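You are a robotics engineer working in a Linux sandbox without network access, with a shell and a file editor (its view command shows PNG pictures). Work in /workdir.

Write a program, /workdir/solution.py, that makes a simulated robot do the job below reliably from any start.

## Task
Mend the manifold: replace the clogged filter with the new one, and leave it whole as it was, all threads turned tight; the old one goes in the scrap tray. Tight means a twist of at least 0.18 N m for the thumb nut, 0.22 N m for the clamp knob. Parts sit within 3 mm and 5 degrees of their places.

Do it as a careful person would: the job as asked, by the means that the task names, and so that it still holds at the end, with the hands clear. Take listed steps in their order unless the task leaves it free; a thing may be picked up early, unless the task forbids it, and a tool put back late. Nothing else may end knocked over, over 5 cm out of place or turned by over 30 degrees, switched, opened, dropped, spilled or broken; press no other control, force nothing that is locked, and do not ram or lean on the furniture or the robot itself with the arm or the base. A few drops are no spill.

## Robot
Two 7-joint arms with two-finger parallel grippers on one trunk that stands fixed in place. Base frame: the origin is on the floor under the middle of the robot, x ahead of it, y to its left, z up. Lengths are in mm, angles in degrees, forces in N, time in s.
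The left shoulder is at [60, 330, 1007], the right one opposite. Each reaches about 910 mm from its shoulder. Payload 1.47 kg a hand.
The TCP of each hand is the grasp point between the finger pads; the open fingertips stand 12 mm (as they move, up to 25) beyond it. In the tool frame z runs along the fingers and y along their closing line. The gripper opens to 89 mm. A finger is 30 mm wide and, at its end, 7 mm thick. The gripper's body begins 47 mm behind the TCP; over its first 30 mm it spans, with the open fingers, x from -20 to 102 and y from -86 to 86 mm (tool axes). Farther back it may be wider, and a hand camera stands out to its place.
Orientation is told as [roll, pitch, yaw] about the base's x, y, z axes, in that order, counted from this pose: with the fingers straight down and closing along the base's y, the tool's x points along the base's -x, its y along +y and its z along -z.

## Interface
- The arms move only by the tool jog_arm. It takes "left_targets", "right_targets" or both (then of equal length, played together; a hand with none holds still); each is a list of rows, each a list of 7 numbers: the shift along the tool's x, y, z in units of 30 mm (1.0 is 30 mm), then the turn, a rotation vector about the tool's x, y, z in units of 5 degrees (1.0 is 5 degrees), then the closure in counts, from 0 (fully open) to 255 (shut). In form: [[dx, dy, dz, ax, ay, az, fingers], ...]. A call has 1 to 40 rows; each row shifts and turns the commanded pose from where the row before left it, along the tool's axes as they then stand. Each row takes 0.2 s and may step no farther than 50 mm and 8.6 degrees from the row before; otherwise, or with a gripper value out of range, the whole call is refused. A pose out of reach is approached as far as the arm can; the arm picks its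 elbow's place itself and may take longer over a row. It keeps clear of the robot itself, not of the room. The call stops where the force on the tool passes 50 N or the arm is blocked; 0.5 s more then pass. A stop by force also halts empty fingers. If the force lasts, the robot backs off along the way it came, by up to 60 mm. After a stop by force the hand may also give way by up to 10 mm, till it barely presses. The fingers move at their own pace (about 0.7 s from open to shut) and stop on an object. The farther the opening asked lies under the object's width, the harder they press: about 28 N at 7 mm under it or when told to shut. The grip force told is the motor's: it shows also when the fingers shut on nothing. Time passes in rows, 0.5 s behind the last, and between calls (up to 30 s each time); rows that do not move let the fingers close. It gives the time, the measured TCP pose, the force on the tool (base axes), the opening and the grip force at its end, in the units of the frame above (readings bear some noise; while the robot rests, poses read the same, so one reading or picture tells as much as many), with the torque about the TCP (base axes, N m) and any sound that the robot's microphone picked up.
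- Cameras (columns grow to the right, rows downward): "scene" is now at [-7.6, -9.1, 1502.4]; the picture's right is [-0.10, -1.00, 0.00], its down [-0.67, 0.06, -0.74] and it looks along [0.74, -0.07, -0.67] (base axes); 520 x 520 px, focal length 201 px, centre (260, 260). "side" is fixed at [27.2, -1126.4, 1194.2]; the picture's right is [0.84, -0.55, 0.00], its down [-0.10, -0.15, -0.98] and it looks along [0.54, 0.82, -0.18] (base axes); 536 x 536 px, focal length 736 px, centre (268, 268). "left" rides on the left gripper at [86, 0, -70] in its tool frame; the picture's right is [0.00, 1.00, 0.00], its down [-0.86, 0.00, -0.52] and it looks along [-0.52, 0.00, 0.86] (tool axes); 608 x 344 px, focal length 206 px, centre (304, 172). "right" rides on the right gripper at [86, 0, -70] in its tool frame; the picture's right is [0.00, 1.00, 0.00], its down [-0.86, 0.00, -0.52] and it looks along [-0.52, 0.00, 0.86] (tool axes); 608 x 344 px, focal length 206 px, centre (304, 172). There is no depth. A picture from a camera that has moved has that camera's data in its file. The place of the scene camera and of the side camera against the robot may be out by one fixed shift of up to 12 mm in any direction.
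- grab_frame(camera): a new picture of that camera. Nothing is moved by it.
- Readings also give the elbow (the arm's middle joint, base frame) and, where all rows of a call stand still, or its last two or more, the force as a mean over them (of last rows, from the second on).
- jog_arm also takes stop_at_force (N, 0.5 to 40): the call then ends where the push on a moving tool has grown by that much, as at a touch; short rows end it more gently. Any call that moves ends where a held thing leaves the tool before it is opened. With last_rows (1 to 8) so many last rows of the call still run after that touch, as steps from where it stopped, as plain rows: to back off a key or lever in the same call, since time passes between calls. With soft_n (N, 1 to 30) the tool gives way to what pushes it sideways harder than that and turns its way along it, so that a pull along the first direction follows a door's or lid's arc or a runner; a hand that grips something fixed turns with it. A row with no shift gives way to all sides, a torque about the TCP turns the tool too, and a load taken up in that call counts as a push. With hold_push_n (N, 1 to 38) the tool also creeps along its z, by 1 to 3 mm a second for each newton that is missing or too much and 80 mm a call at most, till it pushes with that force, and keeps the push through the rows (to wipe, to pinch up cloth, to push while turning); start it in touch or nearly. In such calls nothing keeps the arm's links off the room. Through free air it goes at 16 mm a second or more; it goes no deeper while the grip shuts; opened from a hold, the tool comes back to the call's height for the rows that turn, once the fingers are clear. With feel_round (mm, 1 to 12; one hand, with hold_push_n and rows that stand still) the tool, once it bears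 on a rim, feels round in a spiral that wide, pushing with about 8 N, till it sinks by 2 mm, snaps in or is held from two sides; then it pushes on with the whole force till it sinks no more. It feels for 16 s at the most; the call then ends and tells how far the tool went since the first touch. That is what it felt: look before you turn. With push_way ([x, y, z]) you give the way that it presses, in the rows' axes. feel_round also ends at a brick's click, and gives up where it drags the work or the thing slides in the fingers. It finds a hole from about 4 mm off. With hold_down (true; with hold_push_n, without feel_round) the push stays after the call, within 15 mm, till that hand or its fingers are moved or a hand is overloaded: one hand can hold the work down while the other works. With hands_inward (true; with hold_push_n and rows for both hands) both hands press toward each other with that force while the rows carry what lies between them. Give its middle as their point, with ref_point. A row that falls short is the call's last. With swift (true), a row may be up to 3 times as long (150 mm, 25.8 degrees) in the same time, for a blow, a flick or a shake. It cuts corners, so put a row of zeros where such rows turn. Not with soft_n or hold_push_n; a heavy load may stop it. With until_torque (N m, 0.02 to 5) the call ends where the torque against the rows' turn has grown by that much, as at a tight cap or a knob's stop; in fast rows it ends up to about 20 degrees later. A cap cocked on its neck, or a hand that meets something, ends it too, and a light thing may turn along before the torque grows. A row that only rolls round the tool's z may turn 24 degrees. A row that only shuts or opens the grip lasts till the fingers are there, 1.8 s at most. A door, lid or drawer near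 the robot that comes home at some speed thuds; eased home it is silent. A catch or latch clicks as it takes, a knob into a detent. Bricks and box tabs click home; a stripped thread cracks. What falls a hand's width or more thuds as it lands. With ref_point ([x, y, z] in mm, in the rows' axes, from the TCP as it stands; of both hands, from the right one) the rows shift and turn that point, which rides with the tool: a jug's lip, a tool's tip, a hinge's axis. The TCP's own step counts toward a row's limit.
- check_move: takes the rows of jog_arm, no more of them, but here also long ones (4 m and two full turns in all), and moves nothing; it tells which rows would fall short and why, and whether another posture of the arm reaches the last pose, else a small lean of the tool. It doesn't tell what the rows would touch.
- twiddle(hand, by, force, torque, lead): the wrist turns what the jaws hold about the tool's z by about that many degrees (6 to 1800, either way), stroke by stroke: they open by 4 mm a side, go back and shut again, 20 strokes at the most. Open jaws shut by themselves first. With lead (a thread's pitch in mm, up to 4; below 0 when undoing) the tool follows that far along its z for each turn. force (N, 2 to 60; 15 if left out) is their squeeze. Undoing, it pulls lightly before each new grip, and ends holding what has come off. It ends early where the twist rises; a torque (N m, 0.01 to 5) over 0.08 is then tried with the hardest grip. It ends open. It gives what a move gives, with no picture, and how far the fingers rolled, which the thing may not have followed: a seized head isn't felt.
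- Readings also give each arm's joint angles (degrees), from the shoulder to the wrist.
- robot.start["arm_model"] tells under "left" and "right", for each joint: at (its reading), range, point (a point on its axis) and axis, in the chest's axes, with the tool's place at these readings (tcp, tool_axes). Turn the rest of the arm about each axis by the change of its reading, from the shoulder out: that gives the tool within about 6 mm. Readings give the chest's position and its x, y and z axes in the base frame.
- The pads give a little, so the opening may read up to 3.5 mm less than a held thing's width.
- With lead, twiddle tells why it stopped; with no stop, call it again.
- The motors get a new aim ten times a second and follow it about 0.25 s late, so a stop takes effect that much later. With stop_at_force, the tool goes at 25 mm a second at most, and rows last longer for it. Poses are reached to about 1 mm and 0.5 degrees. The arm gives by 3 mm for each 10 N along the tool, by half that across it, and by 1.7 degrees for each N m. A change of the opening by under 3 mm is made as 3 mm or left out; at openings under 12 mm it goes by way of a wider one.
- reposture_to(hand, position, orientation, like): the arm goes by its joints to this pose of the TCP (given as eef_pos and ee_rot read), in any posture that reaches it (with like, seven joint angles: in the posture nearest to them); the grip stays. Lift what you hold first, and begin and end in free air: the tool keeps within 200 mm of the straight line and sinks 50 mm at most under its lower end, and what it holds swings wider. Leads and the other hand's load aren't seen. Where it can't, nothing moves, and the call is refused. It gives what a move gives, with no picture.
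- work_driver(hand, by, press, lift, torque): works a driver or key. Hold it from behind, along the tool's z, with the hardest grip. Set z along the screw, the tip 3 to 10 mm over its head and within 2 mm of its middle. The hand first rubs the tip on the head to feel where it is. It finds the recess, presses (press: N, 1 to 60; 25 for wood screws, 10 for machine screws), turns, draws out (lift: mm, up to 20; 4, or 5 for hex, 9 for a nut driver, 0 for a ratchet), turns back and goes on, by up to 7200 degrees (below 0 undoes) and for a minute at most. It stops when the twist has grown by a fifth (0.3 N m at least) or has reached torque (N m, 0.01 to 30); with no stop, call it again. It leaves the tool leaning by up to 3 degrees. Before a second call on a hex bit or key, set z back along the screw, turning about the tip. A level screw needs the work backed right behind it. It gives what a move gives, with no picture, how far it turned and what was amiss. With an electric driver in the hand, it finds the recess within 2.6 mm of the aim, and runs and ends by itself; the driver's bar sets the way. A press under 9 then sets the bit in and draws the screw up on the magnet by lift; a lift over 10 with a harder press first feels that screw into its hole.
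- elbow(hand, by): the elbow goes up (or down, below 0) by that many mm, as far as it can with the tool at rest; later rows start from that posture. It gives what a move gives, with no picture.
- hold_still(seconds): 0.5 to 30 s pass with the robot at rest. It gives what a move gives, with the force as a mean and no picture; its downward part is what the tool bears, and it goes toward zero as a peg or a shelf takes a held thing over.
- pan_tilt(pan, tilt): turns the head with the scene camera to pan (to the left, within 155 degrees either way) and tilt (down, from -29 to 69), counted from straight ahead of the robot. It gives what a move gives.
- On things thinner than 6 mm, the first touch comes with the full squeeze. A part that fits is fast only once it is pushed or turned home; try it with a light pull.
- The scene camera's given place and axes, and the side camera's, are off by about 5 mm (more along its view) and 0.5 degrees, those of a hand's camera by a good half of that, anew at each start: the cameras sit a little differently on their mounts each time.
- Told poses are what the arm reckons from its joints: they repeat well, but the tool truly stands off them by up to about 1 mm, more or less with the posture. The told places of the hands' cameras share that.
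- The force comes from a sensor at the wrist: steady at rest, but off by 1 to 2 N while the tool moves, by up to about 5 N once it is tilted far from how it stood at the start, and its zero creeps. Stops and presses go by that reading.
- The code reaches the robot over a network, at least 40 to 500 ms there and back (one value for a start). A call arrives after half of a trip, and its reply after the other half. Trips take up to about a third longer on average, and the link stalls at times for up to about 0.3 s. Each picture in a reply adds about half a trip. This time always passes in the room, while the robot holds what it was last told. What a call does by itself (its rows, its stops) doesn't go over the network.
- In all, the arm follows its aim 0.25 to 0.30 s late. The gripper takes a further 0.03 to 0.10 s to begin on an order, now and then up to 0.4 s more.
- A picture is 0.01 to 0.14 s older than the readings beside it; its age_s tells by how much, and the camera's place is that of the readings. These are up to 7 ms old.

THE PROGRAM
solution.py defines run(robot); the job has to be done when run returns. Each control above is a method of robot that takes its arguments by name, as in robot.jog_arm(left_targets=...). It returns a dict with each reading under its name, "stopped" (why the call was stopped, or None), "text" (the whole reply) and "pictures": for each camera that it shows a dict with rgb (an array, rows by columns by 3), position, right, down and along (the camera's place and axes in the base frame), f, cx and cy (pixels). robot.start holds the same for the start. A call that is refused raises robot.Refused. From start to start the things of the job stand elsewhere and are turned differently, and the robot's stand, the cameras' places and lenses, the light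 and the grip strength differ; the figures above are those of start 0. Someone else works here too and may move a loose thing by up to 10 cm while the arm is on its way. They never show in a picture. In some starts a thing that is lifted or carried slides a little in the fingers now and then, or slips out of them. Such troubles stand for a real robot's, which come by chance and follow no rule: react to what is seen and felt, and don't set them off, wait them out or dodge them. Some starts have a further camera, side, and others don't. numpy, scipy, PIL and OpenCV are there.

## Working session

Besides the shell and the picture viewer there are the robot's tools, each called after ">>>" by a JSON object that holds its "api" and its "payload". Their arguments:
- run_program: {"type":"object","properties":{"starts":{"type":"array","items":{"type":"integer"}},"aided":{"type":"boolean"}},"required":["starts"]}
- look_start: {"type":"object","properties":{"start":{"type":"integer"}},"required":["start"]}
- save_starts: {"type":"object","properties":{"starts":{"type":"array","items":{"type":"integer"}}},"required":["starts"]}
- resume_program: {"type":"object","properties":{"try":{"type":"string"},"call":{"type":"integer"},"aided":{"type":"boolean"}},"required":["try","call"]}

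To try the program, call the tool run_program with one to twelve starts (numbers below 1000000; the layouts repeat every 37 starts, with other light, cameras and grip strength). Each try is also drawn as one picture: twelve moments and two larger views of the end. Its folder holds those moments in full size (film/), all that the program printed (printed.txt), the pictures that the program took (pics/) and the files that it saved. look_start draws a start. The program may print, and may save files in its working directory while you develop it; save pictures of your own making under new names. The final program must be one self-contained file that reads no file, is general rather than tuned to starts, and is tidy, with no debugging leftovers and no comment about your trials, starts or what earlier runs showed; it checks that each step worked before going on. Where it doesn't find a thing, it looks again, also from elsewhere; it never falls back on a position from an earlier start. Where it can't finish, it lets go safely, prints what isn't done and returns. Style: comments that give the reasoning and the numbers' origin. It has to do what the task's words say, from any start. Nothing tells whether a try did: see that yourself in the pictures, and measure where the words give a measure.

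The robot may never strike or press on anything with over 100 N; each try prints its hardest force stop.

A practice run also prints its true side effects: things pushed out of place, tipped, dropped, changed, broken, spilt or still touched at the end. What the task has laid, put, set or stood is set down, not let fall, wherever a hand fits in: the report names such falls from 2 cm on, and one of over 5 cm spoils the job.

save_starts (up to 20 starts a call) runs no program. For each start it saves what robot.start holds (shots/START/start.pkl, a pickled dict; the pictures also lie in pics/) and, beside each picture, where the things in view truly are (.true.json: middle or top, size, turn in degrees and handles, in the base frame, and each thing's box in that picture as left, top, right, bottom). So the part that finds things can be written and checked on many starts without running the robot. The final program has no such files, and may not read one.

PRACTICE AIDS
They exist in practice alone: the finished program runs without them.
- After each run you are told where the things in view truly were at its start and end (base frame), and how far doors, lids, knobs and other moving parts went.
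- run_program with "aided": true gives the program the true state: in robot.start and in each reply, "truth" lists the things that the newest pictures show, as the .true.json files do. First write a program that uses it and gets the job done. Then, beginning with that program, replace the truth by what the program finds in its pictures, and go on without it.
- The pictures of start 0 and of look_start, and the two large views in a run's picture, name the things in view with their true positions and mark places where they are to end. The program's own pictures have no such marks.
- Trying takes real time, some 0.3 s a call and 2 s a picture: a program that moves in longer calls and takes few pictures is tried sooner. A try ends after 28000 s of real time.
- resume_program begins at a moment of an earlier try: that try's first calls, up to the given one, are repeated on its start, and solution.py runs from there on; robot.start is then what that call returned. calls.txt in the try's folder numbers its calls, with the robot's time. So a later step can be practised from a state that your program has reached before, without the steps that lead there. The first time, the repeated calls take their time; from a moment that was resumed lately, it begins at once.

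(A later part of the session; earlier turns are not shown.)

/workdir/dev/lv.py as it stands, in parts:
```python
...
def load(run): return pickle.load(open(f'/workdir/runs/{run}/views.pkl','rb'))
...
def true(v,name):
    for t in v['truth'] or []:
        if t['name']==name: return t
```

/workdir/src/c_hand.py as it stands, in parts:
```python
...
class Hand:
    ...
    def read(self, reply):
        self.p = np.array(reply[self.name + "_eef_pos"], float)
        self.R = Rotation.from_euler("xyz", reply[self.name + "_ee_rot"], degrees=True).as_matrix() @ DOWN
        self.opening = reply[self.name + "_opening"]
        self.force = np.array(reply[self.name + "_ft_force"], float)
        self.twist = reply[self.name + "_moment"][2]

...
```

```bash
cd /workdir; cat src/c_hand.py src/d_bench.py
```

```text
# ---------------------------------------------------------------------------------------
# Moving

# A pose of the tool. Its fingers always close along a level line: from straight down it is
# leant (camera side up, if positive) and then turned about the vertical.
Pose = namedtuple("Pose", "p yaw lean")
# A part in the fingers: its foot in the tool's axes, and the lean at which it is upright.
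Held = namedtuple("Held", "part foot lean")
DOWN = np.diag([-1.0, 1.0, -1.0])

# The wrist's bearing is counted from the direction shoulder to tool. At 180 the camera is on
# the far side and the last joint in its middle; 45 to 315 keeps that joint off its stops.
BEARINGS = sorted(range(45, 316, 15), key=lambda bearing: abs(bearing - 180))
LEANS = (0, 10, 20, 30, 40)         # leaning draws the wrist back, and so adds to the reach
# Beyond these leans the gripper's body or the wrist comes down onto the bench.
LEAST_LEAN, MOST_LEAN = -30, 62
REACH = 645                         # shoulder to wrist; the arm's model is straight at 649


def attitude(yaw, lean):
    """The tool's axes, as columns."""
    return Rotation.from_euler("yz", [lean, yaw], degrees=True).as_matrix() @ DOWN


def upright_at(axis):
    """The lean at which this direction, given in the tool's axes, points up."""
    return round(float(np.degrees(np.arctan2(axis[0], -axis[2]))), 1)


def between(a, b, share):
    return Pose(*(u + (v - u) * share for u, v in zip(a, b)))


def sweep(a, b):
    """How far the hand's outline moves between two poses; it lies about 115 mm out."""
    return np.linalg.norm(b.p - a.p) + 2 * np.hypot(b.yaw - a.yaw, b.lean - a.lean)


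def raised(pose, by):
    return pose._replace(p=pose.p + by * UP)


def fingertip(opening):
    """How far the fingertips stand beyond the TCP: 12 mm when open and 25 at the most,
    as they swing on 55 mm links."""
    return np.sqrt(55 ** 2 - (opening / 2 - 8.9) ** 2) - 30


def way_to_put(part, upright):
    """The best way of resting that a held part can be brought to, as (its tilt, the lean)."""
    options = [(180, np.clip(upright, LEAST_LEAN, MOST_LEAN))]
    # Any part settles from 8 degrees off, and a flat one falls flat from 50 (it balances at 67).
    flat = part.height < part.radius
    for tilt, sign, turn in product(part.rests, (1, -1), (0, 360, -360)):
        exact = upright + sign * tilt + turn
        lean = np.clip(exact, *((-20, 35) if flat else (LEAST_LEAN, MOST_LEAN)))
        if abs(lean - exact) <= (50 if flat and tilt == 0 else 8):
            options.append((tilt, lean))
    return min(options, key=lambda option: (option[0], abs(option[1])))


# Points on the outline of the gripper's body, the camera and the flange, in the tool's axes.
BODY = np.array([(x, y, -47) for x in np.linspace(-20, 102, 6) for y in np.linspace(-45, 45, 5)]
                + [(x, y, z) for x in (-50, 105) for y in (-45, -22, 0, 22, 45) for z in (-95, -140)])
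RIM = np.array([heading(angle) for angle in range(0, 360, 45)])


class Hand:
    """One arm with its gripper and camera."""

    def __init__(self, robot, name):
        self.robot, self.name = robot, name
        self.side = 1 if name == "left" else -1
        self.shoulder = np.add(robot.start["chest position"], [60, 330 * self.side, 0])
        # It waits before its own shoulder, out of the other's way.
        self.home = Pose(self.shoulder + [390, 70 * self.side, 45], self.side * 180.0, 0.0)
        self.held, self.closure = None, 0.0
        self.read(robot.start)
        self.take_stock(near=0.0)
        picture = robot.start["pictures"][name]
        self.camera_at = self.R.T @ (picture["position"] - self.p)
        self.camera_axes = self.R.T @ np.column_stack([picture[k] for k in ("right", "down", "along")])
        self.camera_error = np.zeros(6)

    def read(self, reply):
        self.p = np.array(reply[self.name + "_eef_pos"], float)
        self.R = Rotation.from_euler("xyz", reply[self.name + "_ee_rot"], degrees=True).as_matrix() @ DOWN
        self.opening = reply[self.name + "_opening"]
        self.force = np.array(reply[self.name + "_ft_force"], float)
        self.twist = reply[self.name + "_moment"][2]

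    def take_stock(self, near=None):
        """Count on from the measured pose, as the robot does after a stop. Of the yaws that
        are whole turns apart, take the one in the wrist's range, or the one nearest to near."""
        self.aim_p, self.aim_R = self.p, self.R
        near = self.yaw_for(self.p, 180) if near is None else near
        yaw = near + (np.degrees(np.arctan2(-self.R[0, 1], self.R[1, 1])) - near + 180) % 360 - 180
        self.pose = Pose(self.p, yaw, np.degrees(np.arctan2(self.R[2, 0], -self.R[2, 2])))

    def look(self):
        return View(self.robot.grab_frame(camera=self.name)["pictures"][self.name], self)

    # Poses

    def yaw_for(self, point, bearing):
        way = point - self.shoulder
        return np.degrees(np.arctan2(way[1], way[0])) + self.side * bearing

    def wrist(self, pose):
        """By the arm's model the wrist's middle lies 247 mm behind the TCP and 76 mm off the
        tool's axis; at full reach that is toward the shoulder."""
        z = attitude(pose.yaw, pose.lean)[:, 2]
        behind = pose.p - 247 * z
        return behind + 76 * unit(np.cross(z, np.cross(self.shoulder - behind, z)))

    def stretch(self, pose):
        return np.linalg.norm(self.wrist(pose) - self.shoulder)

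    def reaches(self, pose):
        bearing = self.side * (pose.yaw - self.yaw_for(pose.p, 0))
        return 30 < bearing < 330 and self.stretch(pose) < REACH

    def above(self, pose, by):
        """The pose raised by so much, or as far as the arm reaches."""
        while by > 0 and self.stretch(raised(pose, by)) > REACH - 1:
            by -= 3
        return raised(pose, max(by, 0))

    def aimed(self, point, distance, bearing, lean, aside=0):
        """The pose whose z axis points at this point from this distance."""
        yaw = self.yaw_for(point, bearing)
        return Pose(point - attitude(yaw, lean) @ [0, self.side * aside, distance], yaw, lean)

    def grasping(self, part, place, bearing, lean):
        """The pose for taking a part, with the middle of the bite between the fingertips."""
        upside_down = is_tall(part) and place.axis[2] < -0.3
        point = place.foot + place.axis * (part.bite / 2 if upside_down else part.height - part.bite / 2)
        depth = part.bite / 2 if stands(place) else max(part.bite / 2, 6)
        # The fingers stay 0.5 mm above what the part rests on. Where a leaning finger's lower
        # corner would not, they take it up to 9 mm nearer to that corner, and then less deeply.
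        room = point[2] - lowest(part, place) - 0.5
        sin, cos = abs(np.sin(np.radians(lean))), np.cos(np.radians(lean))
        shift = np.clip(15 - (room - depth * cos) / sin, 0, 9) if lean else 0
        depth = min(depth, (room - (15 - shift) * sin) / cos)
        yaw = self.yaw_for(point, bearing)
        in_tool = [-np.sign(lean) * shift, 0, fingertip(2 * part.radius) - depth]
        return Pose(point - attitude(yaw, lean) @ in_tool, yaw, lean)

    def can_lift(self, part, foot, lean, by):
        """Whether the arm reaches a part that stands here, and lifts it by so much."""
        grasp = self.grasping(part, Place(foot, UP), 180, lean)
        return max(self.stretch(grasp), self.stretch(raised(grasp, by))) < REACH - 3

    def carrying(self, foot, yaw):
        """The pose in which the held part stands upright with its foot at this point."""
        return Pose(foot - attitude(yaw, self.held.lean) @ self.held.foot, yaw, self.held.lean)

    def touching_down(self, spot, yaw, lean):
        """The pose in which the held part, or else a finger, comes down on this spot."""
        pose = Pose(np.zeros(3), yaw, lean)
        centre = middle(self.held.part, self.held_place(pose))
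        return pose._replace(p=spot - [*centre[:2], self.tips(pose, self.opening)[:, 2].min()])

    def held_place(self, pose=None):
        """Where the held part is in this pose, or by the last reading."""
        p, R = (pose.p, attitude(pose.yaw, pose.lean)) if pose else (self.p, self.R)
        return Place(p + R @ self.held.foot, R @ attitude(0, self.held.lean)[2])

    def tips(self, pose, opening):
        """Points, about 25 mm apart, on the outline of the fingers and of what they hold."""
        tip = fingertip(opening)
        points = [[(x, side * (opening / 2 + y), z) for x in (-15, 0, 15) for side in (1, -1)
                   for y, z in ((0, tip), (8, tip), (16, 0), (28, -22), (42, -47))]]
        if self.held:
            part, foot, lean = self.held
            points += [foot + (radius * RIM + height * UP) @ attitude(0, lean)
                       for radius, height, _, _ in part.rims]
        return pose.p + np.vstack(points) @ attitude(pose.yaw, pose.lean).T

    def body(self, pose):
        """Points on the outline of the rest of the hand, and under the wrist (55 mm thick)."""
        return np.vstack([pose.p + BODY @ attitude(pose.yaw, pose.lean).T,
                          self.wrist(pose) + 40 * RIM - 55 * UP])

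    # Motions

    def play(self, steps, **options):
        """Run (shift, turn) steps in the tool's axes; True if nothing stopped them."""
        rows = [[float(v) for v in (*(shift / 30), *(turn / 5), self.closure)] for shift, turn in steps]
        rows.append([0.0] * 6 + [self.closure])       # a still row lets the arm settle
        for first in range(0, len(rows), 40):
            reply = self.robot.jog_arm(**{self.name + "_targets": rows[first:first + 40]}, **options)
            self.read(reply)
            if reply["stopped"]:
                self.take_stock()
                break
        # The fingers are told to shut 9 mm too far, so without the part they close in.
        if self.held and (self.opening < 2 * self.held.part.radius - 5
                          or "left the tool" in (reply["stopped"] or "")):
            dropped, self.held = Dropped(self, self.held.part, self.held_place()), None
            raise dropped
        return not reply["stopped"]

    def go(self, pose, pace=35.0, touch=None, bound=False):
        """Move straight to the pose, by pace mm a row. With touch, stop at that force and
        return False. bound says that the hand holds something that is fixed."""
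        start = self.pose._replace(p=self.aim_p)
        askew = Rotation.from_matrix(self.aim_R @ attitude(start.yaw, start.lean).T).as_rotvec()
        turn = np.hypot(pose.yaw - start.yaw, pose.lean - start.lean) + np.degrees(np.linalg.norm(askew))
        count = int(max(1, np.ceil(np.linalg.norm(pose.p - start.p) / pace), np.ceil(turn / 8)))
        steps = []
        for share in np.arange(1, count + 1) / count:
            p, yaw, lean = between(start, pose, share)
            R = Rotation.from_rotvec(askew * (1 - share)).as_matrix() @ attitude(yaw, lean)
            steps.append((self.aim_R.T @ (p - self.aim_p),
                          Rotation.from_matrix(self.aim_R.T @ R).as_rotvec(degrees=True)))
            self.aim_p, self.aim_R = p, R
        self.pose = pose
        if not self.play(steps, **({"stop_at_force": touch} if touch else {})):
            if touch:
                return False
            raise Mishap(f"the {self.name} arm was stopped on its way")
        if not bound:
            if np.linalg.norm(self.p - pose.p) > 5:
                self.take_stock()
                raise Mishap(f"the {self.name} arm fell short of a pose")
            # Rows are relative, so the reckoned aim drifts off the robot's own. Taking over
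            # half of each miss removes the drift without chasing the 0.3 mm of scatter.
            miss = Rotation.from_matrix(self.R @ self.aim_R.T).as_rotvec()
            self.aim_p = (self.aim_p + self.p) / 2
            self.aim_R = Rotation.from_rotvec(miss / 2).as_matrix() @ self.aim_R
        return True

    def roll(self, by, rise=0.0, pace=23.9, **options):
        """Turn the upright tool about its axis (anticlockwise from above, if positive) by pace
        degrees a row, rising as it goes; True if nothing stopped it."""
        count = int(np.ceil(abs(by) / pace))
        self.aim_p = self.aim_p - rise * self.aim_R[:, 2]
        self.aim_R = self.aim_R @ Rotation.from_euler("z", -by, degrees=True).as_matrix()
        self.pose = Pose(self.pose.p + rise * UP, self.pose.yaw + by, self.pose.lean)
        return self.play([(-rise / count * UP, -by / count * UP)] * count, **options)

    def open_to(self, opening):
        """Opening and counts are in line: 89.8 mm at 0, and 0.3545 mm less for each count."""
        self.held = None
        self.closure = float(np.clip((89.8 - opening) / 0.3545, 0, 255))
        self.play([])

    def grip(self, part, place):
        """Close on a part; True if the fingers stopped at its width."""
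        self.open_to(2 * part.radius - 9)
        if abs(self.opening - 2 * part.radius) > 3:
            return False
        # Closing has centred the part between the fingers and laid it along them.
        lean = upright_at(place.axis @ attitude(self.pose.yaw, self.pose.lean))
        centre = (middle(part, place) - self.p) @ self.R * [1, 0, 1]
        self.held = Held(part, centre - attitude(0, lean)[2] * part.height / 2, lean)
        return True

    def let_go(self, part, rise):
        self.open_to(2 * part.radius + 14)
        self.go(self.above(self.pose, rise), pace=10)


# ---------------------------------------------------------------------------------------
# Keeping clear

class Bench:
    """What is known of the things on the bench, and the free ways between them."""

    def __init__(self, post, tray, leaflet, edge):
        self.post = post                            # where the post's axis meets the bench
        self.tray = tray                            # middle of the tray's floor
        self.leaflet, self.edge = leaflet, edge     # lines, each as (middle, normal)
        self.stack = {part: part.seat for part in (*COVERS, OLD_FILTER)}    # heights on the post
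        self.loose = {}                             # places of the parts that lie elsewhere

    @property
    def level(self):
        return self.post[2]

    def on_post(self, height):
        return Place(self.post + height * UP, UP)

    def place_of(self, part):
        return self.on_post(self.stack[part]) if part in self.stack else self.loose[part]

    def is_stood(self, part):
        """Whether the part stands on the bare bench, where pictures measure it exactly."""
        place = self.loose.get(part)
        return place is not None and stands(place) and abs(place.foot[2] - self.level) < 0.5

    def in_tray(self, part):
        place = self.place_of(part)
        return (apart(middle(part, place), self.tray) < TRAY_SIZE[1] / 2
                and lowest(part, place) < self.level + TRAY_RIM / 2)

    def forget(self, part):
        self.stack.pop(part, None)
        self.loose.pop(part, None)

    def note(self, part, place):
        self.forget(part)
        if apart(place.foot, self.post) < 3 and stands(place):
            # Pictures give heights to 3 mm; within that, a place where it can rest is meant.
            height = place.foot[2] - self.level
            rest = min(part.seat, landing(part), key=lambda rest: abs(rest - height))
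            self.stack[part] = rest if abs(rest - height) < 3 else height
        else:
            self.loose[part] = place

    def presume(self, part, place):
        """Till it is seen again, a part is taken to stand right under where it was held."""
        spot = middle(part, place)
        floor = self.tray[2] if apart(spot, self.tray) < TRAY_SIZE[1] / 2 else self.level
        self.note(part, self.on_post(landing(part)) if apart(spot, self.post) < 12
                  else Place(np.append(spot[:2], floor), UP))

    def spots(self, view, part, near, span, height):
        """Spots of the part's colour within span of a point that no other thing accounts for."""
        xs, ys = (np.arange(-span, span, 2.0) + c for c in near[:2])
        return spots_of(view, part, xs, ys, self.level + height, lambda spot: (
            self.leaflet_gap(spot) > 0 and self.edge_gap(spot) > -20
            and not self.is_taken(spot, but=part)))

    def is_taken(self, spot, but):
        return any(apart(spot, middle(part, place)) < part.radius + 5
                   for part, place in self.loose.items() if part is not but)

    def edge_gap(self, points):
        return (points - self.edge[0]) @ self.edge[1]

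    def leaflet_gap(self, points):
        """The leaflet is 420 mm wide and 265 mm high, and leans back by 1 in 2."""
        at, normal = self.leaflet
        height, along = points[..., 2] - self.level, np.array([-normal[1], normal[0], 0])
        return np.maximum.reduce([0.9 * (0.5 * height - (points - at) @ normal),
                                  abs((points - at) @ along) - 215, height - 270])

    def gap(self, points, but=None):
        """Distance of these points from the nearest thing on the bench."""
        # Upright cylinders as (middle of the top, radius): the manifold's plate, its block with
        # the ports, the post (thickened, lest it slip between the points), the tray, the parts.
        things = [(self.post + top * UP, radius) for top, radius in ((10, 82), (42, 60), (ROD_TOP, 14))]
        things.append((self.tray + (TRAY_RIM - TRAY_FLOOR) * UP, np.hypot(*TRAY_SIZE) / 2))
        for part in (*self.stack, *self.loose):
            if part is not but:
                foot, axis = self.place_of(part)
                upper = foot + part.radius * np.hypot(*axis[:2]) * UP
                things += [(upper + share * part.height * axis, part.radius) for share in (0, 0.5, 1)]
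        tops, radii = (np.array(column) for column in zip(*things))
        gaps = np.maximum(apart(points[:, None], tops) - radii, points[:, 2:] - tops[:, 2])
        return min(gaps.min(), self.leaflet_gap(points).min())

    def clearance(self, hand, pose):
        """Distance of the hand in this pose, and of what it holds, from everything."""
        points = np.vstack([hand.tips(pose, hand.opening), hand.body(pose)])
        return min(self.gap(points), points[:, 2].min() - self.level)

    def working_room(self, hand, pose, opening, part):
        """The same for a hand whose fingers are meant to be at the bench and at this part."""
        body = hand.body(pose)
        return min(self.gap(hand.tips(pose, opening), but=part), self.gap(body),
                   body[:, 2].min() - self.level)

    def clear_above(self, hand, pose, room):
        """The pose, raised till it has this much room or the arm's reach ends."""
        while self.clearance(hand, pose) < room and hand.reaches(raised(pose, 5)):
            pose = raised(pose, 5)
        return pose

    def route(self, hand, goal):
        """Poses that lead up, across and down to the goal, no higher than need be; or None."""
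        start = hand.pose
        limit = max(REACH + 2, hand.stretch(start) + 1)

        def climb(pose, level):
            """Straight up as far as the arm reaches, then on up while drawing in."""
            straight = hand.above(pose, level - pose.p[2])
            top = raised(straight, max(level - straight.p[2], 0))
            for _ in range(60):
                if hand.stretch(top) > REACH:
                    top = top._replace(p=top.p + 3 * unit((hand.shoulder - top.p) * [1, 1, 0]))
            return [straight, top]

        def is_free(way, slack):
            path = (between(a, b, share) for a, b in zip(way, way[1:])
                    for share in np.linspace(0, 1, int(sweep(a, b) / 10) + 2))
            # At speed the arm strays by some 10 mm from its line; near the ends it does not.
            return all(hand.stretch(pose) < limit and self.clearance(hand, pose) + slack
                       > min(20, 5 + 0.2 * min(sweep(pose, way[0]), sweep(pose, way[-1])))
                       for pose in path)

        least = min(start.p[2], goal.p[2])
        if not hand.held and apart(start.p, goal.p) > 80:
            # An empty hand goes over the tallest part, wherever that may have been moved.
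            least = max(least, self.level + BOWL.height + 40)
        for slack, level in product((0, 8, 15), np.arange(least, max(least, self.level + 350) + 1, 5)):
            way = climb(start, level) + climb(goal, level)[::-1]
            if is_free(way, slack):
                return way + [goal]
        return None

    def free_spots(self, part, cost):
        """Spots for this part, ordered by the given cost and by their want of room."""
        xs, ys = np.arange(-200, 200, 10.0), np.arange(-500, 500, 10.0)
        spots = self.post + np.stack(np.meshgrid(xs, ys, [0]), -1).reshape(-1, 3)
        # The hand's body sweeps 112 mm round a part and its fingers 55 mm; the body clears
        # whatever is lower than 60 mm. A part that rolls should stay on the bench.
        gaps = [apart(spots, self.post) - 150, apart(spots, self.tray) - 150,
                self.leaflet_gap(spots) - 110, self.edge_gap(spots) - 95]
        for other, place in self.loose.items():
            tallest = max(part.height, other.height)
            room = 145 if tallest > 60 else 100 if tallest > 30 else 80
            gaps.append(apart(spots, middle(other, place)) - room)
        return spots[np.argsort(cost(spots) - 30 * np.minimum(np.min(gaps, 0), 0))]
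```

```bash
cd /workdir; cat src/e_scout.py
```

```text
# ---------------------------------------------------------------------------------------
# Finding

class Scout:
    """Moves the hands about the bench and finds things with their cameras."""

    def __init__(self, robot):
        self.hands = [Hand(robot, "left"), Hand(robot, "right")]
        self.main = None                # the hand that works at the post
        self.bench = None

    def nearest(self, point):
        return sorted(self.hands, key=lambda hand: apart(hand.shoulder, point))

    def follow_route(self, hand, goal):
        route = self.bench.route(hand, goal)
        if route is None:
            raise Mishap(f"there is no free way for the {hand.name} hand")
        for pose in route:
            if sweep(hand.pose, pose) > 0.01:
                # Near the bench a part goes slowly, so that it stays upright if it slips.
                slow = hand.held and max(hand.pose.p[2], pose.p[2]) < self.bench.level + 170
                hand.go(pose, pace=18 if slow else 35)

    def send_home(self, hand):
        if sweep(hand.pose, hand.home) > 10:
            self.follow_route(hand, hand.home)

    def travel(self, hand, goal):
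        """Only one hand is over the bench at a time."""
        for other in self.hands:
            if other is not hand:
                self.send_home(other)
        self.follow_route(hand, goal)

    def view_of(self, hands, point, distance, bearings=BEARINGS, leans=LEANS, aside=0):
        """A picture with this point ahead of the fingers, from farther off where there is no
        room; None if none of these hands gets there."""
        for more, hand, lean, bearing in product((0, 50, 110), hands, leans, bearings):
            pose = hand.aimed(point, distance + more, bearing, lean, aside)
            if hand.reaches(pose) and self.bench.clearance(hand, pose) >= 8:
                self.travel(hand, pose)
                return hand.look()
        return None

    def survey(self):
        """Look down from high up with both hands and find the manifold and what lies about."""
        for hand in self.hands:
            # Half a turn of the wrist, taken while moving out, leaves the other hand room.
            hand.open_to(6)
            hand.go(Pose(hand.shoulder + [440, -50 * hand.side, 95], hand.side * 90.0, 0.0))
        views, level = [], None
        xs, ys = np.arange(350, 1000, 3.0), np.arange(-650, 650, 3.0)
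        for ahead, inward in ((630, 70), (550, 150), (590, -30)):
            for hand in self.hands:
                # At a lean of 31 degrees the camera looks straight down.
                hand.go(Pose(hand.shoulder + [ahead, -inward * hand.side, 65], hand.side * 180.0, 31.0))
                views.append(hand.look())
            level = level or bench_height(views)
            found = {part: likeliest(match(view, part, Place(np.append(spot[:2], foot), UP), 20)
                                     for view in views
                                     for spot in spots_of(view, part, xs, ys, foot + part.height))
                     for part, foot in ((KNOB, level + KNOB.seat), (NEW_FILTER, level))}
            tray = find_tray(views, xs, ys, level)
            missing = [part.name for part in found if found[part][0] < SEEN]
            missing += ["scrap tray"] * (tray is None)
            if not missing:
                break
        else:
            raise Trouble("could not find the " + " or the ".join(missing))
        post = found[KNOB][1].foot - KNOB.seat * UP
        self.bench = Bench(post, tray, find_leaflet(views, post, ys), find_edge(views, post, ys))
        self.bench.note(NEW_FILTER, found[NEW_FILTER][1])
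        self.main = self.nearest(post)[0]
        for hand in self.nearest(post):
            self.calibrate(hand)

    def calibrate(self, hand):
        """Find the camera's true mount by looking at the knob from several sides.

        The told mount is off by several mm, and the parts go onto the post with 0.4 mm of
        play. For the main hand this also gives the post's place as that arm reckons it."""
        bench, is_main = self.bench, hand is self.main
        hand.open_to(62)
        # (distance, bearing, leans, aside): the views off to the sides show the camera's
        # error along its axis; those round the upright tool show the rest.
        plan = [(110, 180, (25, 35, 45), 0), (60, 180, (15, 35, 45), -45), (60, 180, (15, 35, 45), 45)]
        plan += [(32, bearing, (0,), 0) for bearing in (300, 180, 60) if is_main]
        guess, doubt = bench.on_post(STACK_TOP).foot, np.full(3, 10.0 if is_main else 1.0)
        sights = []

        def misfit(x):
            misses = []
            for view, pixel in sights:
                view.mount(x[3:])
                misses += list((view.project(x[:3]) - pixel) / 0.25)
            # The mount is told to about 2 mm (5 along the view) and 0.3 degrees.
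            return [*misses, *((x[:3] - guess) / doubt), *(x[3:] / [2, 2, 5, 0.3, 0.3, 0.3])]

        def solve():
            x = least_squares(misfit, np.append(guess, hand.camera_error)).x
            hand.camera_error = x[3:]
            if is_main:
                bench.post = x[:3] - STACK_TOP * UP
            return np.abs(misfit(x)[:2 * len(sights)]).max()

        for distance, bearing, leans, aside in plan:
            view = self.view_of([hand], bench.on_post(STACK_TOP).foot, distance, [bearing], leans, aside)
            likeness, place = match(view, KNOB, bench.on_post(KNOB.seat), 25) if view else (0, None)
            if likeness > 0.35:         # seen from right above, the black knob shines
                sights.append((view, view.project(place.foot + KNOB.height * UP)))
                solve()
        if not is_main:
            return
        if len(sights) < len(plan) - 1:
            raise Trouble("could not measure where the post stands")

        # Pictures give the height to a millimetre or two; the washer needs better, so feel it.
        hand.open_to(14)
        above = hand.aimed(bench.on_post(STACK_TOP).foot, fingertip(14) + 7, 60, 0)
        hand.go(above)
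        if hand.go(raised(above, -14), pace=0.7, touch=3):
            raise Trouble("the clamp knob is not where it was seen")
        guess[2], doubt[2] = hand.p[2] - fingertip(hand.opening), 0.1
        hand.go(above)
        if solve() > 8:
            raise Trouble("the pictures of the manifold disagree with each other")
        bench.loose[NEW_FILTER].foot[2] = bench.level
        bench.tray[2] = bench.level + TRAY_FLOOR

    def find(self, view, part, span):
        """Whether a loose part shows upright within span of its last place; notes where."""
        bench, last = self.bench, self.bench.loose[part]
        likeness, place = match(view, part, last, 8)
        if likeness < SEEN:
            likeness, place = likeliest(
                match(view, part, Place(np.append(spot[:2], bench.level), UP), 12 + part.radius)
                for spot in bench.spots(view, part, last.foot, span, part.patches[0][1]))
        if likeness > SEEN:
            bench.note(part, place)
        return likeness > SEEN

    def notice(self, view):
        """Note which loose parts this picture shows, and where; one may be 100 mm off."""
        return [part for part in list(self.bench.loose)
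                if self.bench.is_stood(part) and self.find(view, part, 130)]

    def sight(self, hands, part):
        """Whether a loose part still stands at or near its last place."""
        view = self.view_of(hands, middle(part, self.bench.loose[part]), 150, leans=LEANS[1:])
        return view is not None and part in self.notice(view)

    def seen_on_post(self, view, part):
        span = (ROD_TOP - part.seat) / 2 + 3
        return match(view, part, self.bench.on_post((ROD_TOP + part.seat) / 2), span, UP[None])

    def suspects(self, part):
        """Points at which a lost part may be: its last place, and then whatever looks like
        it in pictures from farther and farther round."""
        bench = self.bench
        last = middle(part, bench.place_of(part))
        yield last
        below = np.append(last[:2], bench.level)
        outlooks = [(below, BEARINGS)]
        outlooks += [(below + reach * heading(angle), BEARINGS[turn:])
                     for reach, turn in ((110, 0), (260, 5)) for angle in (0, 90, 180, 270)]
        for point, bearings in outlooks:
            view = self.view_of(self.nearest(point), point, 200, bearings, LEANS[1:])
            if view:
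                results = [fit([view], part, spot, 10 + part.height / 3, bench.level) for spot
                           in bench.spots(view, part, point, 350, (part.radius + part.height / 2) / 2)]
                results.append(self.seen_on_post(view, part))
                for likeness, place in sorted(results, key=lambda result: -result[0]):
                    if likeness > 0.4:
                        yield middle(part, place)

    def examine(self, part, centre):
        """Look at this point from two sides; gives (likeness, place) of the part there."""
        views = []
        for side in (-1, 1):
            bearings = sorted(BEARINGS, key=lambda bearing: abs(bearing - 180 - 45 * side))[:5]
            views.append(self.view_of(self.nearest(centre), centre, 45 + part.height / 2,
                                      bearings, aside=35 * side))
        if None in views:
            return 0, None
        likeness, place = fit(views, part, centre, 15 + part.height / 4, self.bench.level)
        if self.bench.is_taken(middle(part, place), but=part):
            likeness = 0
        # On the post a part has but one way to move, which makes that match the surer one.
        (first, upper), (second, lower) = (self.seen_on_post(view, part) for view in views)
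        threaded = np.sqrt(first * second)
        if abs(upper.foot[2] - lower.foot[2]) < 4 and threaded > max(likeness - 0.1, 0.45):
            return max(threaded, likeness), Place((upper.foot + lower.foot) / 2, UP)
        return likeness, place

    def locate(self, part):
        """Find a part that is not where it should be, whichever way it lies, and note that."""
        for hand in self.hands:
            hand.open_to(70)
        tried, best = [], (0.45, None)      # a faint likeness will do if there is no better
        for centre in self.suspects(part):
            if all(np.linalg.norm(centre - other) > 12 for other in tried):
                tried.append(centre)
                best = likeliest([best, self.examine(part, centre)])
                if best[0] > 0.62:
                    break
        if best[1] is None:
            raise Trouble(f"could not find the {part.name}")
        self.bench.note(part, best[1])
```

```bash
cd /workdir; cat src/f_job.py
```

```text
# ---------------------------------------------------------------------------------------
# The job

STROKE = 270            # one stroke of the wrist ...
ADVANCE = 0.75          # ... moves a part this far: the threads are right-handed, 1 mm a turn
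CARRY = 40              # parts travel just above the tray's rim, where a slip does little harm
# Rings of sideways offsets to try when a part catches on the post. The bores have 0.4 mm of
# play and the post's ends are chamfered, so rings 0.8 mm apart leave no gaps.
SEARCH = [[np.zeros(3)]] * 2 + [[0.8 * n * heading(angle) for angle in np.arange(0, 360, 60 / n)]
                                for n in (1, 2, 3)]


class Job(Scout):
    """Takes the parts and puts them."""

    def __init__(self, robot):
        super().__init__(robot)
        self.missed = []                # grasps that have failed on the present part
        self.seen_when_taken = None

    # Which grips suit a purpose

    def suits_post(self, part, hand, lean):
        """Threads need an upright tool, and so do flat parts, which have no wall to lean on."""
        steepest = LEANS[-1] if part.height > 30 else 0
        return (hand is self.main and -1 < lean < steepest + 1 and hand.can_lift(
            part, self.bench.on_post(part.seat).foot, lean, ROD_TOP + 10 - part.seat))

    def suits_tray(self, part, hand, lean):
        return -1 < lean < LEANS[-1] + 1 and hand.can_lift(part, self.bench.tray, lean, 110)

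    # Taking

    def best_grasp(self, part, suits, opening):
        """The best way to take a loose part, as (hand, bearing, lean, the part's place)."""
        place = self.bench.loose[part]
        ends = [place]
        if is_reversible(part) and not stands(place):
            ends.append(Place(place.foot + part.height * place.axis, -place.axis))
        best, least = None, np.inf
        for hand, lean, bearing, place in product(self.hands, range(LEAST_LEAN, MOST_LEAN, 10), BEARINGS, ends):
            grasp = hand.grasping(part, place, bearing, lean)
            axis = place.axis @ attitude(grasp.yaw, lean)
            # The fingers must close across the part's axis, to within 15 degrees.
            if abs(axis[1]) > 0.26 or not (hand.reaches(grasp) and hand.reaches(raised(grasp, 50))):
                continue
            tilt, lean_to_put = way_to_put(part, upright_at(axis))
            # In order of weight: room for the fingers, getting the part upright, a grip that
            # need not be changed, one that has not failed yet, and an easy posture.
            cost = (3 * tilt + 120 * (not suits(part, hand, upright_at(axis)))
                    + 80 * sum(other is hand and sweep(grasp, pose) < 50 for other, pose in self.missed)
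                    + (lean ** 2 + lean_to_put ** 2) / 60 + abs(bearing - 180) / 30
                    + apart(hand.shoulder, grasp.p) / 200)
            if cost < least:
                room = self.bench.working_room(hand, grasp, opening, part)
                cost += 25 * max(6 - room, 0) + max(15 - room, 0)
            if cost < least:
                best, least = (hand, bearing, lean, place), cost
        if best is None:
            raise Trouble(f"the {part.name} is out of reach")
        return best

    def measure(self, hand, part, bearing, lean):
        """The exact place of a part that stands on the bench, or None if it is not there.

        A picture tells precisely where a part is across the view, but less so along it. So
        take two from close by, a quarter turn apart, and trust each where it is good."""
        last = self.bench.loose[part]
        sideways = sorted(BEARINGS, key=lambda other: abs(abs(other - bearing) - 90))[:8]
        weights, weighted = np.zeros((2, 2)), np.zeros(2)
        for bearings, leans in ((sideways, LEANS), ([bearing], [lean])):
            view = self.view_of([hand], last.foot + part.height * UP, 36 + abs(lean) / 2, bearings, leans)
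            if view:
                likeness, place = match(view, part, last, 8)
                if likeness < SEEN:
                    return None
                across = unit(np.cross(UP, last.foot - view.eye))[:2]
                weight = np.outer(across, across) + 0.05 * np.eye(2)
                weights, weighted = weights + weight, weighted + weight @ place.foot[:2]
        if weights.any():
            self.bench.note(part, Place(np.append(np.linalg.solve(weights, weighted), last.foot[2]), UP))
        return self.bench.loose[part]

    def pick(self, part, suits):
        """Take a loose part, with a grip that suits if there is one; gives the hand, or None."""
        bench, opening = self.bench, 2 * part.radius + 20
        hand, bearing, lean, place = self.best_grasp(part, suits, opening)
        self.missed.append((hand, hand.grasping(part, place, bearing, lean)))
        hand.open_to(opening)
        stood = bench.is_stood(part)
        place = self.measure(hand, part, bearing, lean) if stood else place
        if place is None:
            return None
        grasp = hand.grasping(part, place, bearing, lean)
        above = bench.clear_above(hand, hand.above(grasp, 8 + (part.bite if stood else 2 * part.radius)), 6)
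        self.travel(hand, above)
        if hand.go(raised(grasp, 5), pace=3, touch=6):
            # A fallen part's height is known to 3 mm only, so feel for what it lies on.
            if not hand.go(raised(grasp, 0 if stood else -3), pace=0.8, touch=3):
                hand.go(raised(hand.pose, fingertip(2 * part.radius) - fingertip(opening) + 0.5))
                place = place._replace(foot=place.foot + (hand.p[2] - grasp.p[2]) * UP)
            if hand.grip(part, place):
                self.missed.pop()
                return self.lift(hand)
        hand.open_to(opening)
        hand.go(above)
        return None

    def take_off(self, part, suits):
        """Take the top part off the post; gives the hand, or None."""
        hand, place = self.main, self.bench.place_of(part)
        leans = [lean for lean in LEANS if self.suits_post(part, hand, lean)]
        if not leans:
            raise Trouble("the manifold is out of reach")
        lean = min(leans, key=lambda lean: not suits(part, hand, lean))
        grasp = hand.grasping(part, place, 180 - STROKE / 2 * hand.side * (part in TIGHT), lean)
        above = hand.above(grasp, self.rise_over_post(part, lean))
        self.travel(hand, above)
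        hand.open_to(2 * part.radius + 14)
        if (hand.go(raised(grasp, 2), pace=4, touch=6) and hand.go(grasp)
                and (self.unscrew(hand, part) if part in TIGHT else hand.grip(part, place))):
            return self.lift(hand)
        hand.open_to(2 * part.radius + 14)
        hand.go(above)
        return None

    def rise_over_post(self, part, lean):
        """From the grasp of a part on the post to 8 mm above everything there."""
        return max(ROD_TOP - self.bench.stack[part] - part.height, 0) + part.bite + 8 + lean / 3

    def lift(self, hand):
        """Raise the part that has just been gripped off the bench, or off the post."""
        part, place = hand.held.part, hand.held_place()
        self.bench.forget(part)
        self.seen_when_taken = self.seen_in_hand(hand.look())
        threaded = apart(middle(part, place), self.bench.post) < part.radius + 5
        rise = self.bench.level + (ROD_TOP + 12 if threaded else CARRY) - lowest(part, place)
        if not hand.go(hand.above(hand.pose, max(rise, 15)), pace=5, touch=15):
            raise Mishap(f"the {part.name} is caught")
        self.check_grip(hand)
        return hand

    def seen_in_hand(self, view):
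        """How far above its reckoned place the held part shows; not a number if it does not."""
        place = view.hand.held_place()
        likeness, seen = match(view, view.hand.held.part, place, 12, place.axis[None])
        return (seen.foot - place.foot) @ place.axis if likeness > 0.3 else np.nan

    def check_grip(self, hand):
        """Look whether the part has slid down in the fingers, and allow for that."""
        view = hand.look()
        slide = self.seen_in_hand(view) - self.seen_when_taken
        if abs(slide) > 1.5:            # two pictures of an unmoved part agree to about 1 mm
            hand.held = hand.held._replace(foot=hand.held.foot + slide * attitude(0, hand.held.lean)[2])
        self.notice(view)
        return view

    # Threads

    def comes_up(self, hand, unloaded):
        """Pull lightly at the held part; True if it follows, else the pull is let off again."""
        low = hand.pose._replace(p=np.append(hand.pose.p[:2], hand.p[2]))
        # The arm gives 3 mm to 10 N, so a part on its thread holds 4 mm back with about 10 N.
        hand.go(raised(low, 4), bound=True)
        if hand.p[2] - low.p[2] > 2 and unloaded - hand.force[2] < 3:
            return True
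        hand.go(low, bound=True)
        return False

    def unscrew(self, hand, part):
        """Undo a thread stroke by stroke; True with the part free in the hand."""
        start, first = hand.pose, self.bench.stack[part]
        for stroke in range(int(3 * THREAD / ADVANCE)):
            height = max(min(first + ADVANCE * stroke, landing(part) + 1), first)
            hand.go(raised(start, height - first))
            unloaded = hand.force[2]
            if not hand.grip(part, self.bench.on_post(height)):
                return False
            hand.roll(STROKE, ADVANCE)
            if height > landing(part) - 2 and self.comes_up(hand, unloaded):
                return True
            hand.open_to(2 * part.radius + 12)
            hand.roll(-STROKE)
        raise Trouble(f"the {part.name} does not come off its thread")

    def screw_tight(self, hand, part):
        """Run the held part down its thread and tighten it; False if the thread does not take."""
        first, unloaded, zero = hand.pose.yaw, hand.force[2], hand.twist
        twists, small_steps = [0], 0
        for stroke in range(int(2 * THREAD / ADVANCE)):
            sunk = min(ADVANCE * (stroke + 1), THREAD)
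            # The first strokes press 1 mm (3 N) ahead so that the thread takes. The last go at
            # 40 degrees a second, and so overrun a stop by 10 degrees, or about 0.07 N m.
            sink, pace = ADVANCE + (stroke < 2), 23.9 if sunk < THREAD - 1 else 8
            while (left := hand.pose.yaw - first + STROKE) > 1 and len(twists) < 200:
                if small_steps:
                    free = hand.roll(-min(left, 3 if twists[-1] < 0.2 else 1.5))
                else:
                    free = hand.roll(-left, -sink * left / STROKE, pace, until_torque=0.1)
                twists.append(hand.twist - zero)
                # The wrist reads to 0.03 N m, so go on to nearly four times that over what is
                # asked. If weak fingers slip before, many readings in a row over it will do.
                if twists[-1] > TIGHT[part] + 0.11 or min(twists[-25:]) > TIGHT[part]:
                    return True
                small_steps = 3 if not free or twists[-1] > 0.06 else max(small_steps - 1, 0)
            if stroke == 1 and self.comes_up(hand, unloaded):
                return False
            hand.open_to(2 * part.radius + 12)
            hand.roll(first - hand.pose.yaw)
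            place = self.bench.on_post(landing(part) - sunk)
            hand.go(hand.grasping(part, place, 180, 0)._replace(yaw=first))
            unloaded, zero = hand.force[2], hand.twist
            if not hand.grip(part, place):
                raise Dropped(hand, part, place)
        raise Trouble(f"the {part.name} does not come tight")

    # Putting

    def carry(self, hand, goal):
        """Carry the held part to the goal. It has to be high only next to the post, so on
        its way to or from there it passes a low point just clear of the manifold."""
        post = self.bench.post
        for near, far in ((hand.pose, goal), (goal, hand.pose)):
            if apart(near.p, post) < 40 and apart(far.p, post) > 140:
                spot = post + min(apart(far.p, post), 160) * unit((far.p - post) * [1, 1, 0])
                low = raised(hand.touching_down(spot, near.yaw, near.lean), CARRY)
                if hand.reaches(low):
                    self.travel(hand, self.bench.clear_above(hand, low, 10))
        self.travel(hand, goal)

    def pose_to_put(self, hand, spot, lean, yaw):
        """The pose, nearest to this yaw, in which the held part has room to come down on the
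        spot; None if that is out of reach."""
        yaws = sorted((hand.yaw_for(spot, bearing) for bearing in BEARINGS), key=lambda other: abs(other - yaw))
        poses = (hand.touching_down(spot, other, lean) for other in yaws)
        return max((pose for pose in poses if hand.reaches(pose) and hand.reaches(raised(pose, 60))),
                   key=lambda pose: min(self.bench.working_room(hand, pose, hand.opening + 20, None), 15),
                   default=None)

    def free_spot(self, hand, suits):
        """Where and in which pose to put the held part, so that a grip that suits can take it."""
        part = hand.held.part
        tilt, lean = way_to_put(part, hand.held.lean)
        # A part that takes another turn to stand is laid near the shoulder and in line with
        # it, where the wrist can lean farthest.
        pull = 3 if tilt else 0.5
        for spot in self.bench.free_spots(part, lambda spots: apart(spots, hand.p)
                                          + pull * apart(spots, hand.shoulder)):
            if hand.can_lift(part, spot, lean, 60) and any(
                    other.can_lift(part, spot, way, 120) and suits(part, other, way)
                    for other, way in product(self.hands, LEANS)):
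                pose = self.pose_to_put(hand, spot, lean, hand.yaw_for(spot, 180) if tilt else hand.pose.yaw)
                if pose:
                    return spot, pose
        raise Trouble(f"there is no room to put the {part.name} down")

    def set_down(self, hand, spot):
        """Let the held part down on the spot; True if it touched within 7 mm of that level."""
        start, pose = hand.pose, hand.touching_down(spot, hand.pose.yaw, hand.pose.lean)
        if (hand.go(raised(pose, 7), pace=5, touch=6)
                and not hand.go(raised(pose, -7), pace=0.8, touch=3)):
            self.leave(hand, hand.held.part, hand.held_place())
            return True
        hand.go(start, pace=10)
        self.check_grip(hand)
        return False

    def leave(self, hand, part, place):
        """Open the fingers and rise from a part that was last held at this place."""
        self.bench.presume(part, place)
        hand.let_go(part, part.bite + 25)

    def release(self, hand):
        """Let the held part straight down onto whatever is under it, and leave it there."""
        hand.take_stock()
        height = lowest(hand.held.part, hand.held_place()) - self.bench.level
        hand.go(raised(hand.pose, -height - 15), pace=2, touch=4, bound=True)
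        self.leave(hand, hand.held.part, hand.held_place())

    def park(self, hand, suits):
        """Put the held part on the bench; True if it is then seen standing there."""
        part = hand.held.part
        for _ in range(4):
            spot, pose = self.free_spot(hand, suits)
            self.carry(hand, self.bench.clear_above(hand, raised(pose, CARRY), 10))
            self.check_grip(hand)
            if self.bench.gap(spot[None]) > part.radius + 10 and self.set_down(hand, spot):
                return part in self.notice(hand.look())
        raise Mishap(f"could not stand the {part.name} on the bench")

    def put_in_tray(self, hand):
        """Stand the held part in the tray, after looking whether that has been moved."""
        bench, part, height = self.bench, hand.held.part, CARRY + 3
        for _ in range(5):
            pose = self.pose_to_put(hand, bench.tray, hand.held.lean, hand.pose.yaw)
            if pose is None:
                return False
            self.carry(hand, hand.above(pose, height))
            xs, ys = (np.arange(-240, 240, 3.0) + c for c in bench.tray[:2])
            tray = find_tray([self.check_grip(hand)], xs, ys, bench.level)
            if tray is None:
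                height += 60            # look again from higher up
                continue
            moved, bench.tray, height = apart(tray, bench.tray), tray, CARRY + 3
            # The tray leaves the fingers 25 mm to spare each way.
            if moved < 15 and self.set_down(hand, np.append(hand.held_place().foot[:2], tray[2])):
                return self.find(hand.look(), part, 60) and bench.in_tray(part)
        return False

    def thread_on(self, hand, yaw):
        """Feel the held part down the post; True once it is seated, or screwed tight."""
        bench, part, height = self.bench, hand.held.part, ROD_TOP + 3
        for offsets in SEARCH:
            self.check_grip(hand)
            for offset in offsets:
                hand.go(hand.carrying(bench.on_post(height).foot + offset, yaw))
                hand.go(hand.carrying(bench.on_post(landing(part) - 6).foot + offset, yaw),
                        pace=1.0 if height - landing(part) < 60 else 1.5, touch=5, bound=True)
                height = hand.held_place().foot[2] - bench.level
                if height < landing(part) + 2 and (part not in TIGHT or self.screw_tight(hand, part)):
                    return True
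                height += 2.5
                hand.go(raised(hand.pose, 2.5), bound=True)
        return False

    def put_on_post(self, hand):
        """Bring the held part onto the post; True if it is then seen on its seat."""
        bench, part = self.bench, hand.held.part
        yaw = hand.yaw_for(bench.post, 180 + STROKE / 2 * hand.side * (part in TIGHT))
        self.carry(hand, hand.carrying(bench.on_post(ROD_TOP + 15).foot, yaw))
        if not self.thread_on(hand, yaw):
            self.lift(hand)
            return False
        bench.stack[part] = part.seat
        hand.let_go(part, self.rise_over_post(part, hand.pose.lean))
        likeness, place = match(hand.look(), part, bench.place_of(part), 12, UP[None])
        if likeness < 0.45 or place.foot[2] > bench.level + part.seat + 3:
            self.locate(part)
        return bench.stack.get(part) == part.seat

    # The whole

    def bring(self, part, suits, put):
        """Take a part from wherever it is and put it; without put, stand it on the bench.
        Taken askew, or with a grip that does not suit, it is stood up and taken anew."""
        bench, lost, self.missed = self.bench, False, []
        for _ in range(12):
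            try:
                if not lost and part in bench.loose:
                    lost = not self.sight(self.nearest(bench.loose[part].foot), part)
                if lost:
                    self.locate(part)
                    if put == self.put_in_tray and bench.in_tray(part):
                        return
                lost, exact = True, part in bench.stack or bench.is_stood(part)
                hand = self.take_off(part, suits) if part in bench.stack else self.pick(part, suits)
                if hand and put and exact and suits(part, hand, hand.held.lean) and put(hand):
                    return
                if hand and hand.held and self.park(hand, suits):
                    if not put:
                        return
                    lost = False
            except Dropped as dropped:
                print(f"Note: {dropped}.")
                self.leave(dropped.hand, part, dropped.place)
            except Mishap as mishap:
                print(f"Note: {mishap}.")
                lost = True
                for hand in self.hands:
                    if hand.held:
                        self.release(hand)
        raise Trouble(f"could not handle the {part.name}")

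    def steps(self):
        """The job's steps in their order, as (words, method, arguments)."""
        return [("find the things on the bench", self.survey, ()),
                *((f"take off the {part.name}", self.bring, (part, self.suits_post, None))
                  for part in COVERS),
                ("put the clogged filter in the scrap tray", self.bring,
                 (OLD_FILTER, self.suits_tray, self.put_in_tray)),
                *((f"fit the {part.name}", self.bring, (part, self.suits_post, self.put_on_post))
                  for part in (NEW_FILTER, *COVERS[::-1]))]

    def withdraw(self, hand):
        """Put down whatever the hand still holds, and draw it clear of the bench."""
        if self.bench:
            if hand.held:
                self.release(hand)
            self.send_home(hand)


def run(robot):
    job = Job(robot)
    steps = job.steps()
    try:
        while steps:
            _, method, arguments = steps[0]
            method(*arguments)
            steps.pop(0)
    except (Trouble, robot.Refused) as trouble:
        print(f"Stopped: {trouble}.")
        print("Not done: " + "; ".join(words for words, _, _ in steps) + ".")
    for hand in job.hands:
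        try:
            job.withdraw(hand)
        except (Trouble, robot.Refused) as trouble:
            print(f"The {hand.name} hand is not drawn back: {trouble}.")
```

```bash
cd /workdir; ls runs | tr '\n' ' '; cat dev/lv.py; du -sh runs; df -h . | tail -1
```

```text
003_start0 004_start0 005_start0 006_start0 007_start0 008_start0 009_start0 010_start0 011_start0 011_start10 011_start14 011_start17 011_start19 011_start21 011_start34 011_start5 012_start0 012_start5 013_start0 013_start1 013_start11 013_start12 013_start2 013_start3 013_start4 013_start5 013_start6 013_start7 013_start8 013_start9 014_start11 014_start12 014_start13 014_start15 014_start16 014_start18 014_start20 014_start4 015_start0 016_start0 016_start19 016_start22 016_start23 017_start22 018_start22 019_start22 import numpy as np, cv2, pickle, time, sys
exec(open('/workdir/dev/sol.py').read())
np.set_printoptions(precision=2,suppress=True,linewidth=170)
PARTS={p.name:p for p in (KNOB,BOWL,WASHER,NUT,DISC,OLD_FILTER,NEW_FILTER)}
class H: pass
def load(run): return pickle.load(open(f'/workdir/runs/{run}/views.pkl','rb'))
def mk(v,err=None):
    h=H(); h.p,h.R,h.opening,h.camera_at,h.camera_axes=v['p'],v['R'],v['opening'],v['at'],v['axes']; h.camera_error=v['err'] if err is None else err
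    return View(v['pic'],h)
def true(v,name):
    for t in v['truth'] or []:
        if t['name']==name: return t
1.5G	runs
/dev/vda        252G  3.0G   79G   4% /
```

```bash
cd /workdir; cat > dev/c1.py <<'EOF'
exec(open('/workdir/dev/lv.py').read())
import glob, os
rows=[]
for d in sorted(glob.glob('runs/01[3-6]_*')):
    if not os.path.exists(d+'/views.pkl'): continue
    V=load(os.path.basename(d))
    cal=[v for v in V if any(s.startswith('calibrate') for s in v['stack'])]
    print(d, len(V), len(cal), [ (v['hand'][0], round(float(v['matches'][0][4]),2) if v['matches'] else None) for v in cal])
print(V[3].keys()); print(true(V[3],'clamp knob'))
EOF
python3 dev/c1.py
```

```text
runs/013_start0 65 9 [('r', 0.46), ('r', 0.86), ('r', 0.76), ('r', 0.92), ('r', 0.86), ('r', 0.95), ('l', 0.46), ('l', 0.46), ('l', 0.92)]
runs/013_start1 65 9 [('r', 0.66), ('r', 0.83), ('r', 0.8), ('r', 0.9), ('r', 0.91), ('r', 0.94), ('l', 0.61), ('l', 0.53), ('l', 0.93)]
runs/013_start11 8 6 [('l', 0.45), ('l', 0.43), ('l', 0.82), ('l', 0.87), ('l', 0.9), ('l', 0.93)]
runs/013_start12 23 9 [('r', 0.41), ('r', 0.94), ('r', 0.66), ('r', 0.94), ('r', 0.87), ('r', 0.94), ('l', 0.48), ('l', 0.49), ('l', 0.89)]
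runs/013_start2 26 9 [('r', 0.68), ('r', 0.91), ('r', 0.87), ('r', 0.91), ('r', 0.9), ('r', 0.93), ('l', 0.64), ('l', 0.59), ('l', 0.86)]
runs/013_start3 65 9 [('r', 0.57), ('r', 0.94), ('r', 0.86), ('r', 0.93), ('r', 0.94), ('r', 0.93), ('l', 0.44), ('l', 0.45), ('l', 0.93)]
runs/013_start4 23 9 [('r', 0.48), ('r', 0.9), ('r', 0.72), ('r', 0.91), ('r', 0.86), ('r', 0.91), ('l', 0.41), ('l', 0.47), ('l', 0.93)]
runs/013_start5 65 9 [('l', 0.56), ('l', 0.74), ('l', 0.92), ('l', 0.94), ('l', 0.9), ('l', 0.93), ('r', 0.55), ('r', 0.9), ('r', 0.51)]
runs/013_start6 65 9 [('r', 0.47), ('r', 0.87), ('r', 0.59), ('r', 0.92), ('r', 0.91), ('r', 0.92), ('l', 0.42), ('l', 0.49), ('l', 0.93)]
runs/013_start7 65 9 [('r', 0.59), ('r', 0.9), ('r', 0.83), ('r', 0.92), ('r', 0.89), ('r', 0.94), ('l', 0.47), ('l', 0.58), ('l', 0.94)]
runs/013_start8 67 9 [('r', 0.54), ('r', 0.83), ('r', 0.76), ('r', 0.9), ('r', 0.92), ('r', 0.93), ('l', 0.39), ('l', 0.43), ('l', 0.89)]
runs/013_start9 52 9 [('l', 0.74), ('l', 0.78), ('l', 0.91), ('l', 0.94), ('l', 0.88), ('l', 0.93), ('r', 0.53), ('r', 0.89), ('r', 0.6)]
runs/014_start11 9 6 [('l', 0.44), ('l', 0.44), ('l', 0.92), ('l', 0.95), ('l', 0.92), ('l', 0.92)]
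runs/014_start12 34 6 [('r', 0.41), ('r', 0.94), ('r', 0.72), ('r', 0.93), ('r', 0.87), ('r', 0.94)]
runs/014_start13 37 6 [('l', 0.34), ('l', 0.55), ('l', 0.92), ('l', 0.94), ('l', 0.89), ('l', 0.94)]
runs/014_start15 26 6 [('l', 0.37), ('l', 0.5), ('l', 0.88), ('l', 0.94), ('l', 0.91), ('l', 0.93)]
runs/014_start16 35 6 [('r', 0.45), ('r', 0.88), ('r', 0.62), ('r', 0.92), ('r', 0.89), ('r', 0.92)]
runs/014_start18 32 6 [('r', 0.32), ('r', 0.93), ('r', 0.5), ('r', 0.92), ('r', 0.9), ('r', 0.94)]
runs/014_start20 20 6 [('r', 0.4), ('r', 0.91), ('r', 0.8), ('r', 0.92), ('r', 0.94), ('r', 0.93)]
runs/014_start4 12 6 [('r', 0.47), ('r', 0.91), ('r', 0.77), ('r', 0.94), ('r', 0.87), ('r', 0.92)]
runs/015_start0 0 0 []
runs/016_start0 77 9 [('r', 0.33), ('r', 0.86), ('r', 0.61), ('r', 0.92), ('r', 0.87), ('r', 0.95), ('l', 0.32), ('l', 0.92), ('l', 0.45)]
runs/016_start19 80 9 [('r', 0.43), ('r', 0.91), ('r', 0.8), ('r', 0.93), ('r', 0.91), ('r', 0.94), ('l', 0.47), ('l', 0.74), ('l', 0.45)]
runs/016_start22 77 9 [('r', 0.66), ('r', 0.92), ('r', 0.88), ('r', 0.93), ('r', 0.95), ('r', 0.95), ('l', 0.31), ('l', 0.89), ('l', 0.45)]
runs/016_start23 67 9 [('r', 0.42), ('r', 0.9), ('r', 0.52), ('r', 0.92), ('r', 0.9), ('r', 0.91), ('l', 0.38), ('l', 0.78), ('l', 0.18)]
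dict_keys(['pic', 'p', 'R', 'hand', 'opening', 'at', 'axes', 'err', 'truth', 'stack', 'held', 't', 'call', 'matches', 'post'])
{'name': 'clamp knob', 'centre': [640.0, -50.0, 894.0], 'size': [38.0, 38.0, 25.0], 'yaw': -90.0, 'tilt': 0, 'foot_top_z': [882.0, 907.0]}
```

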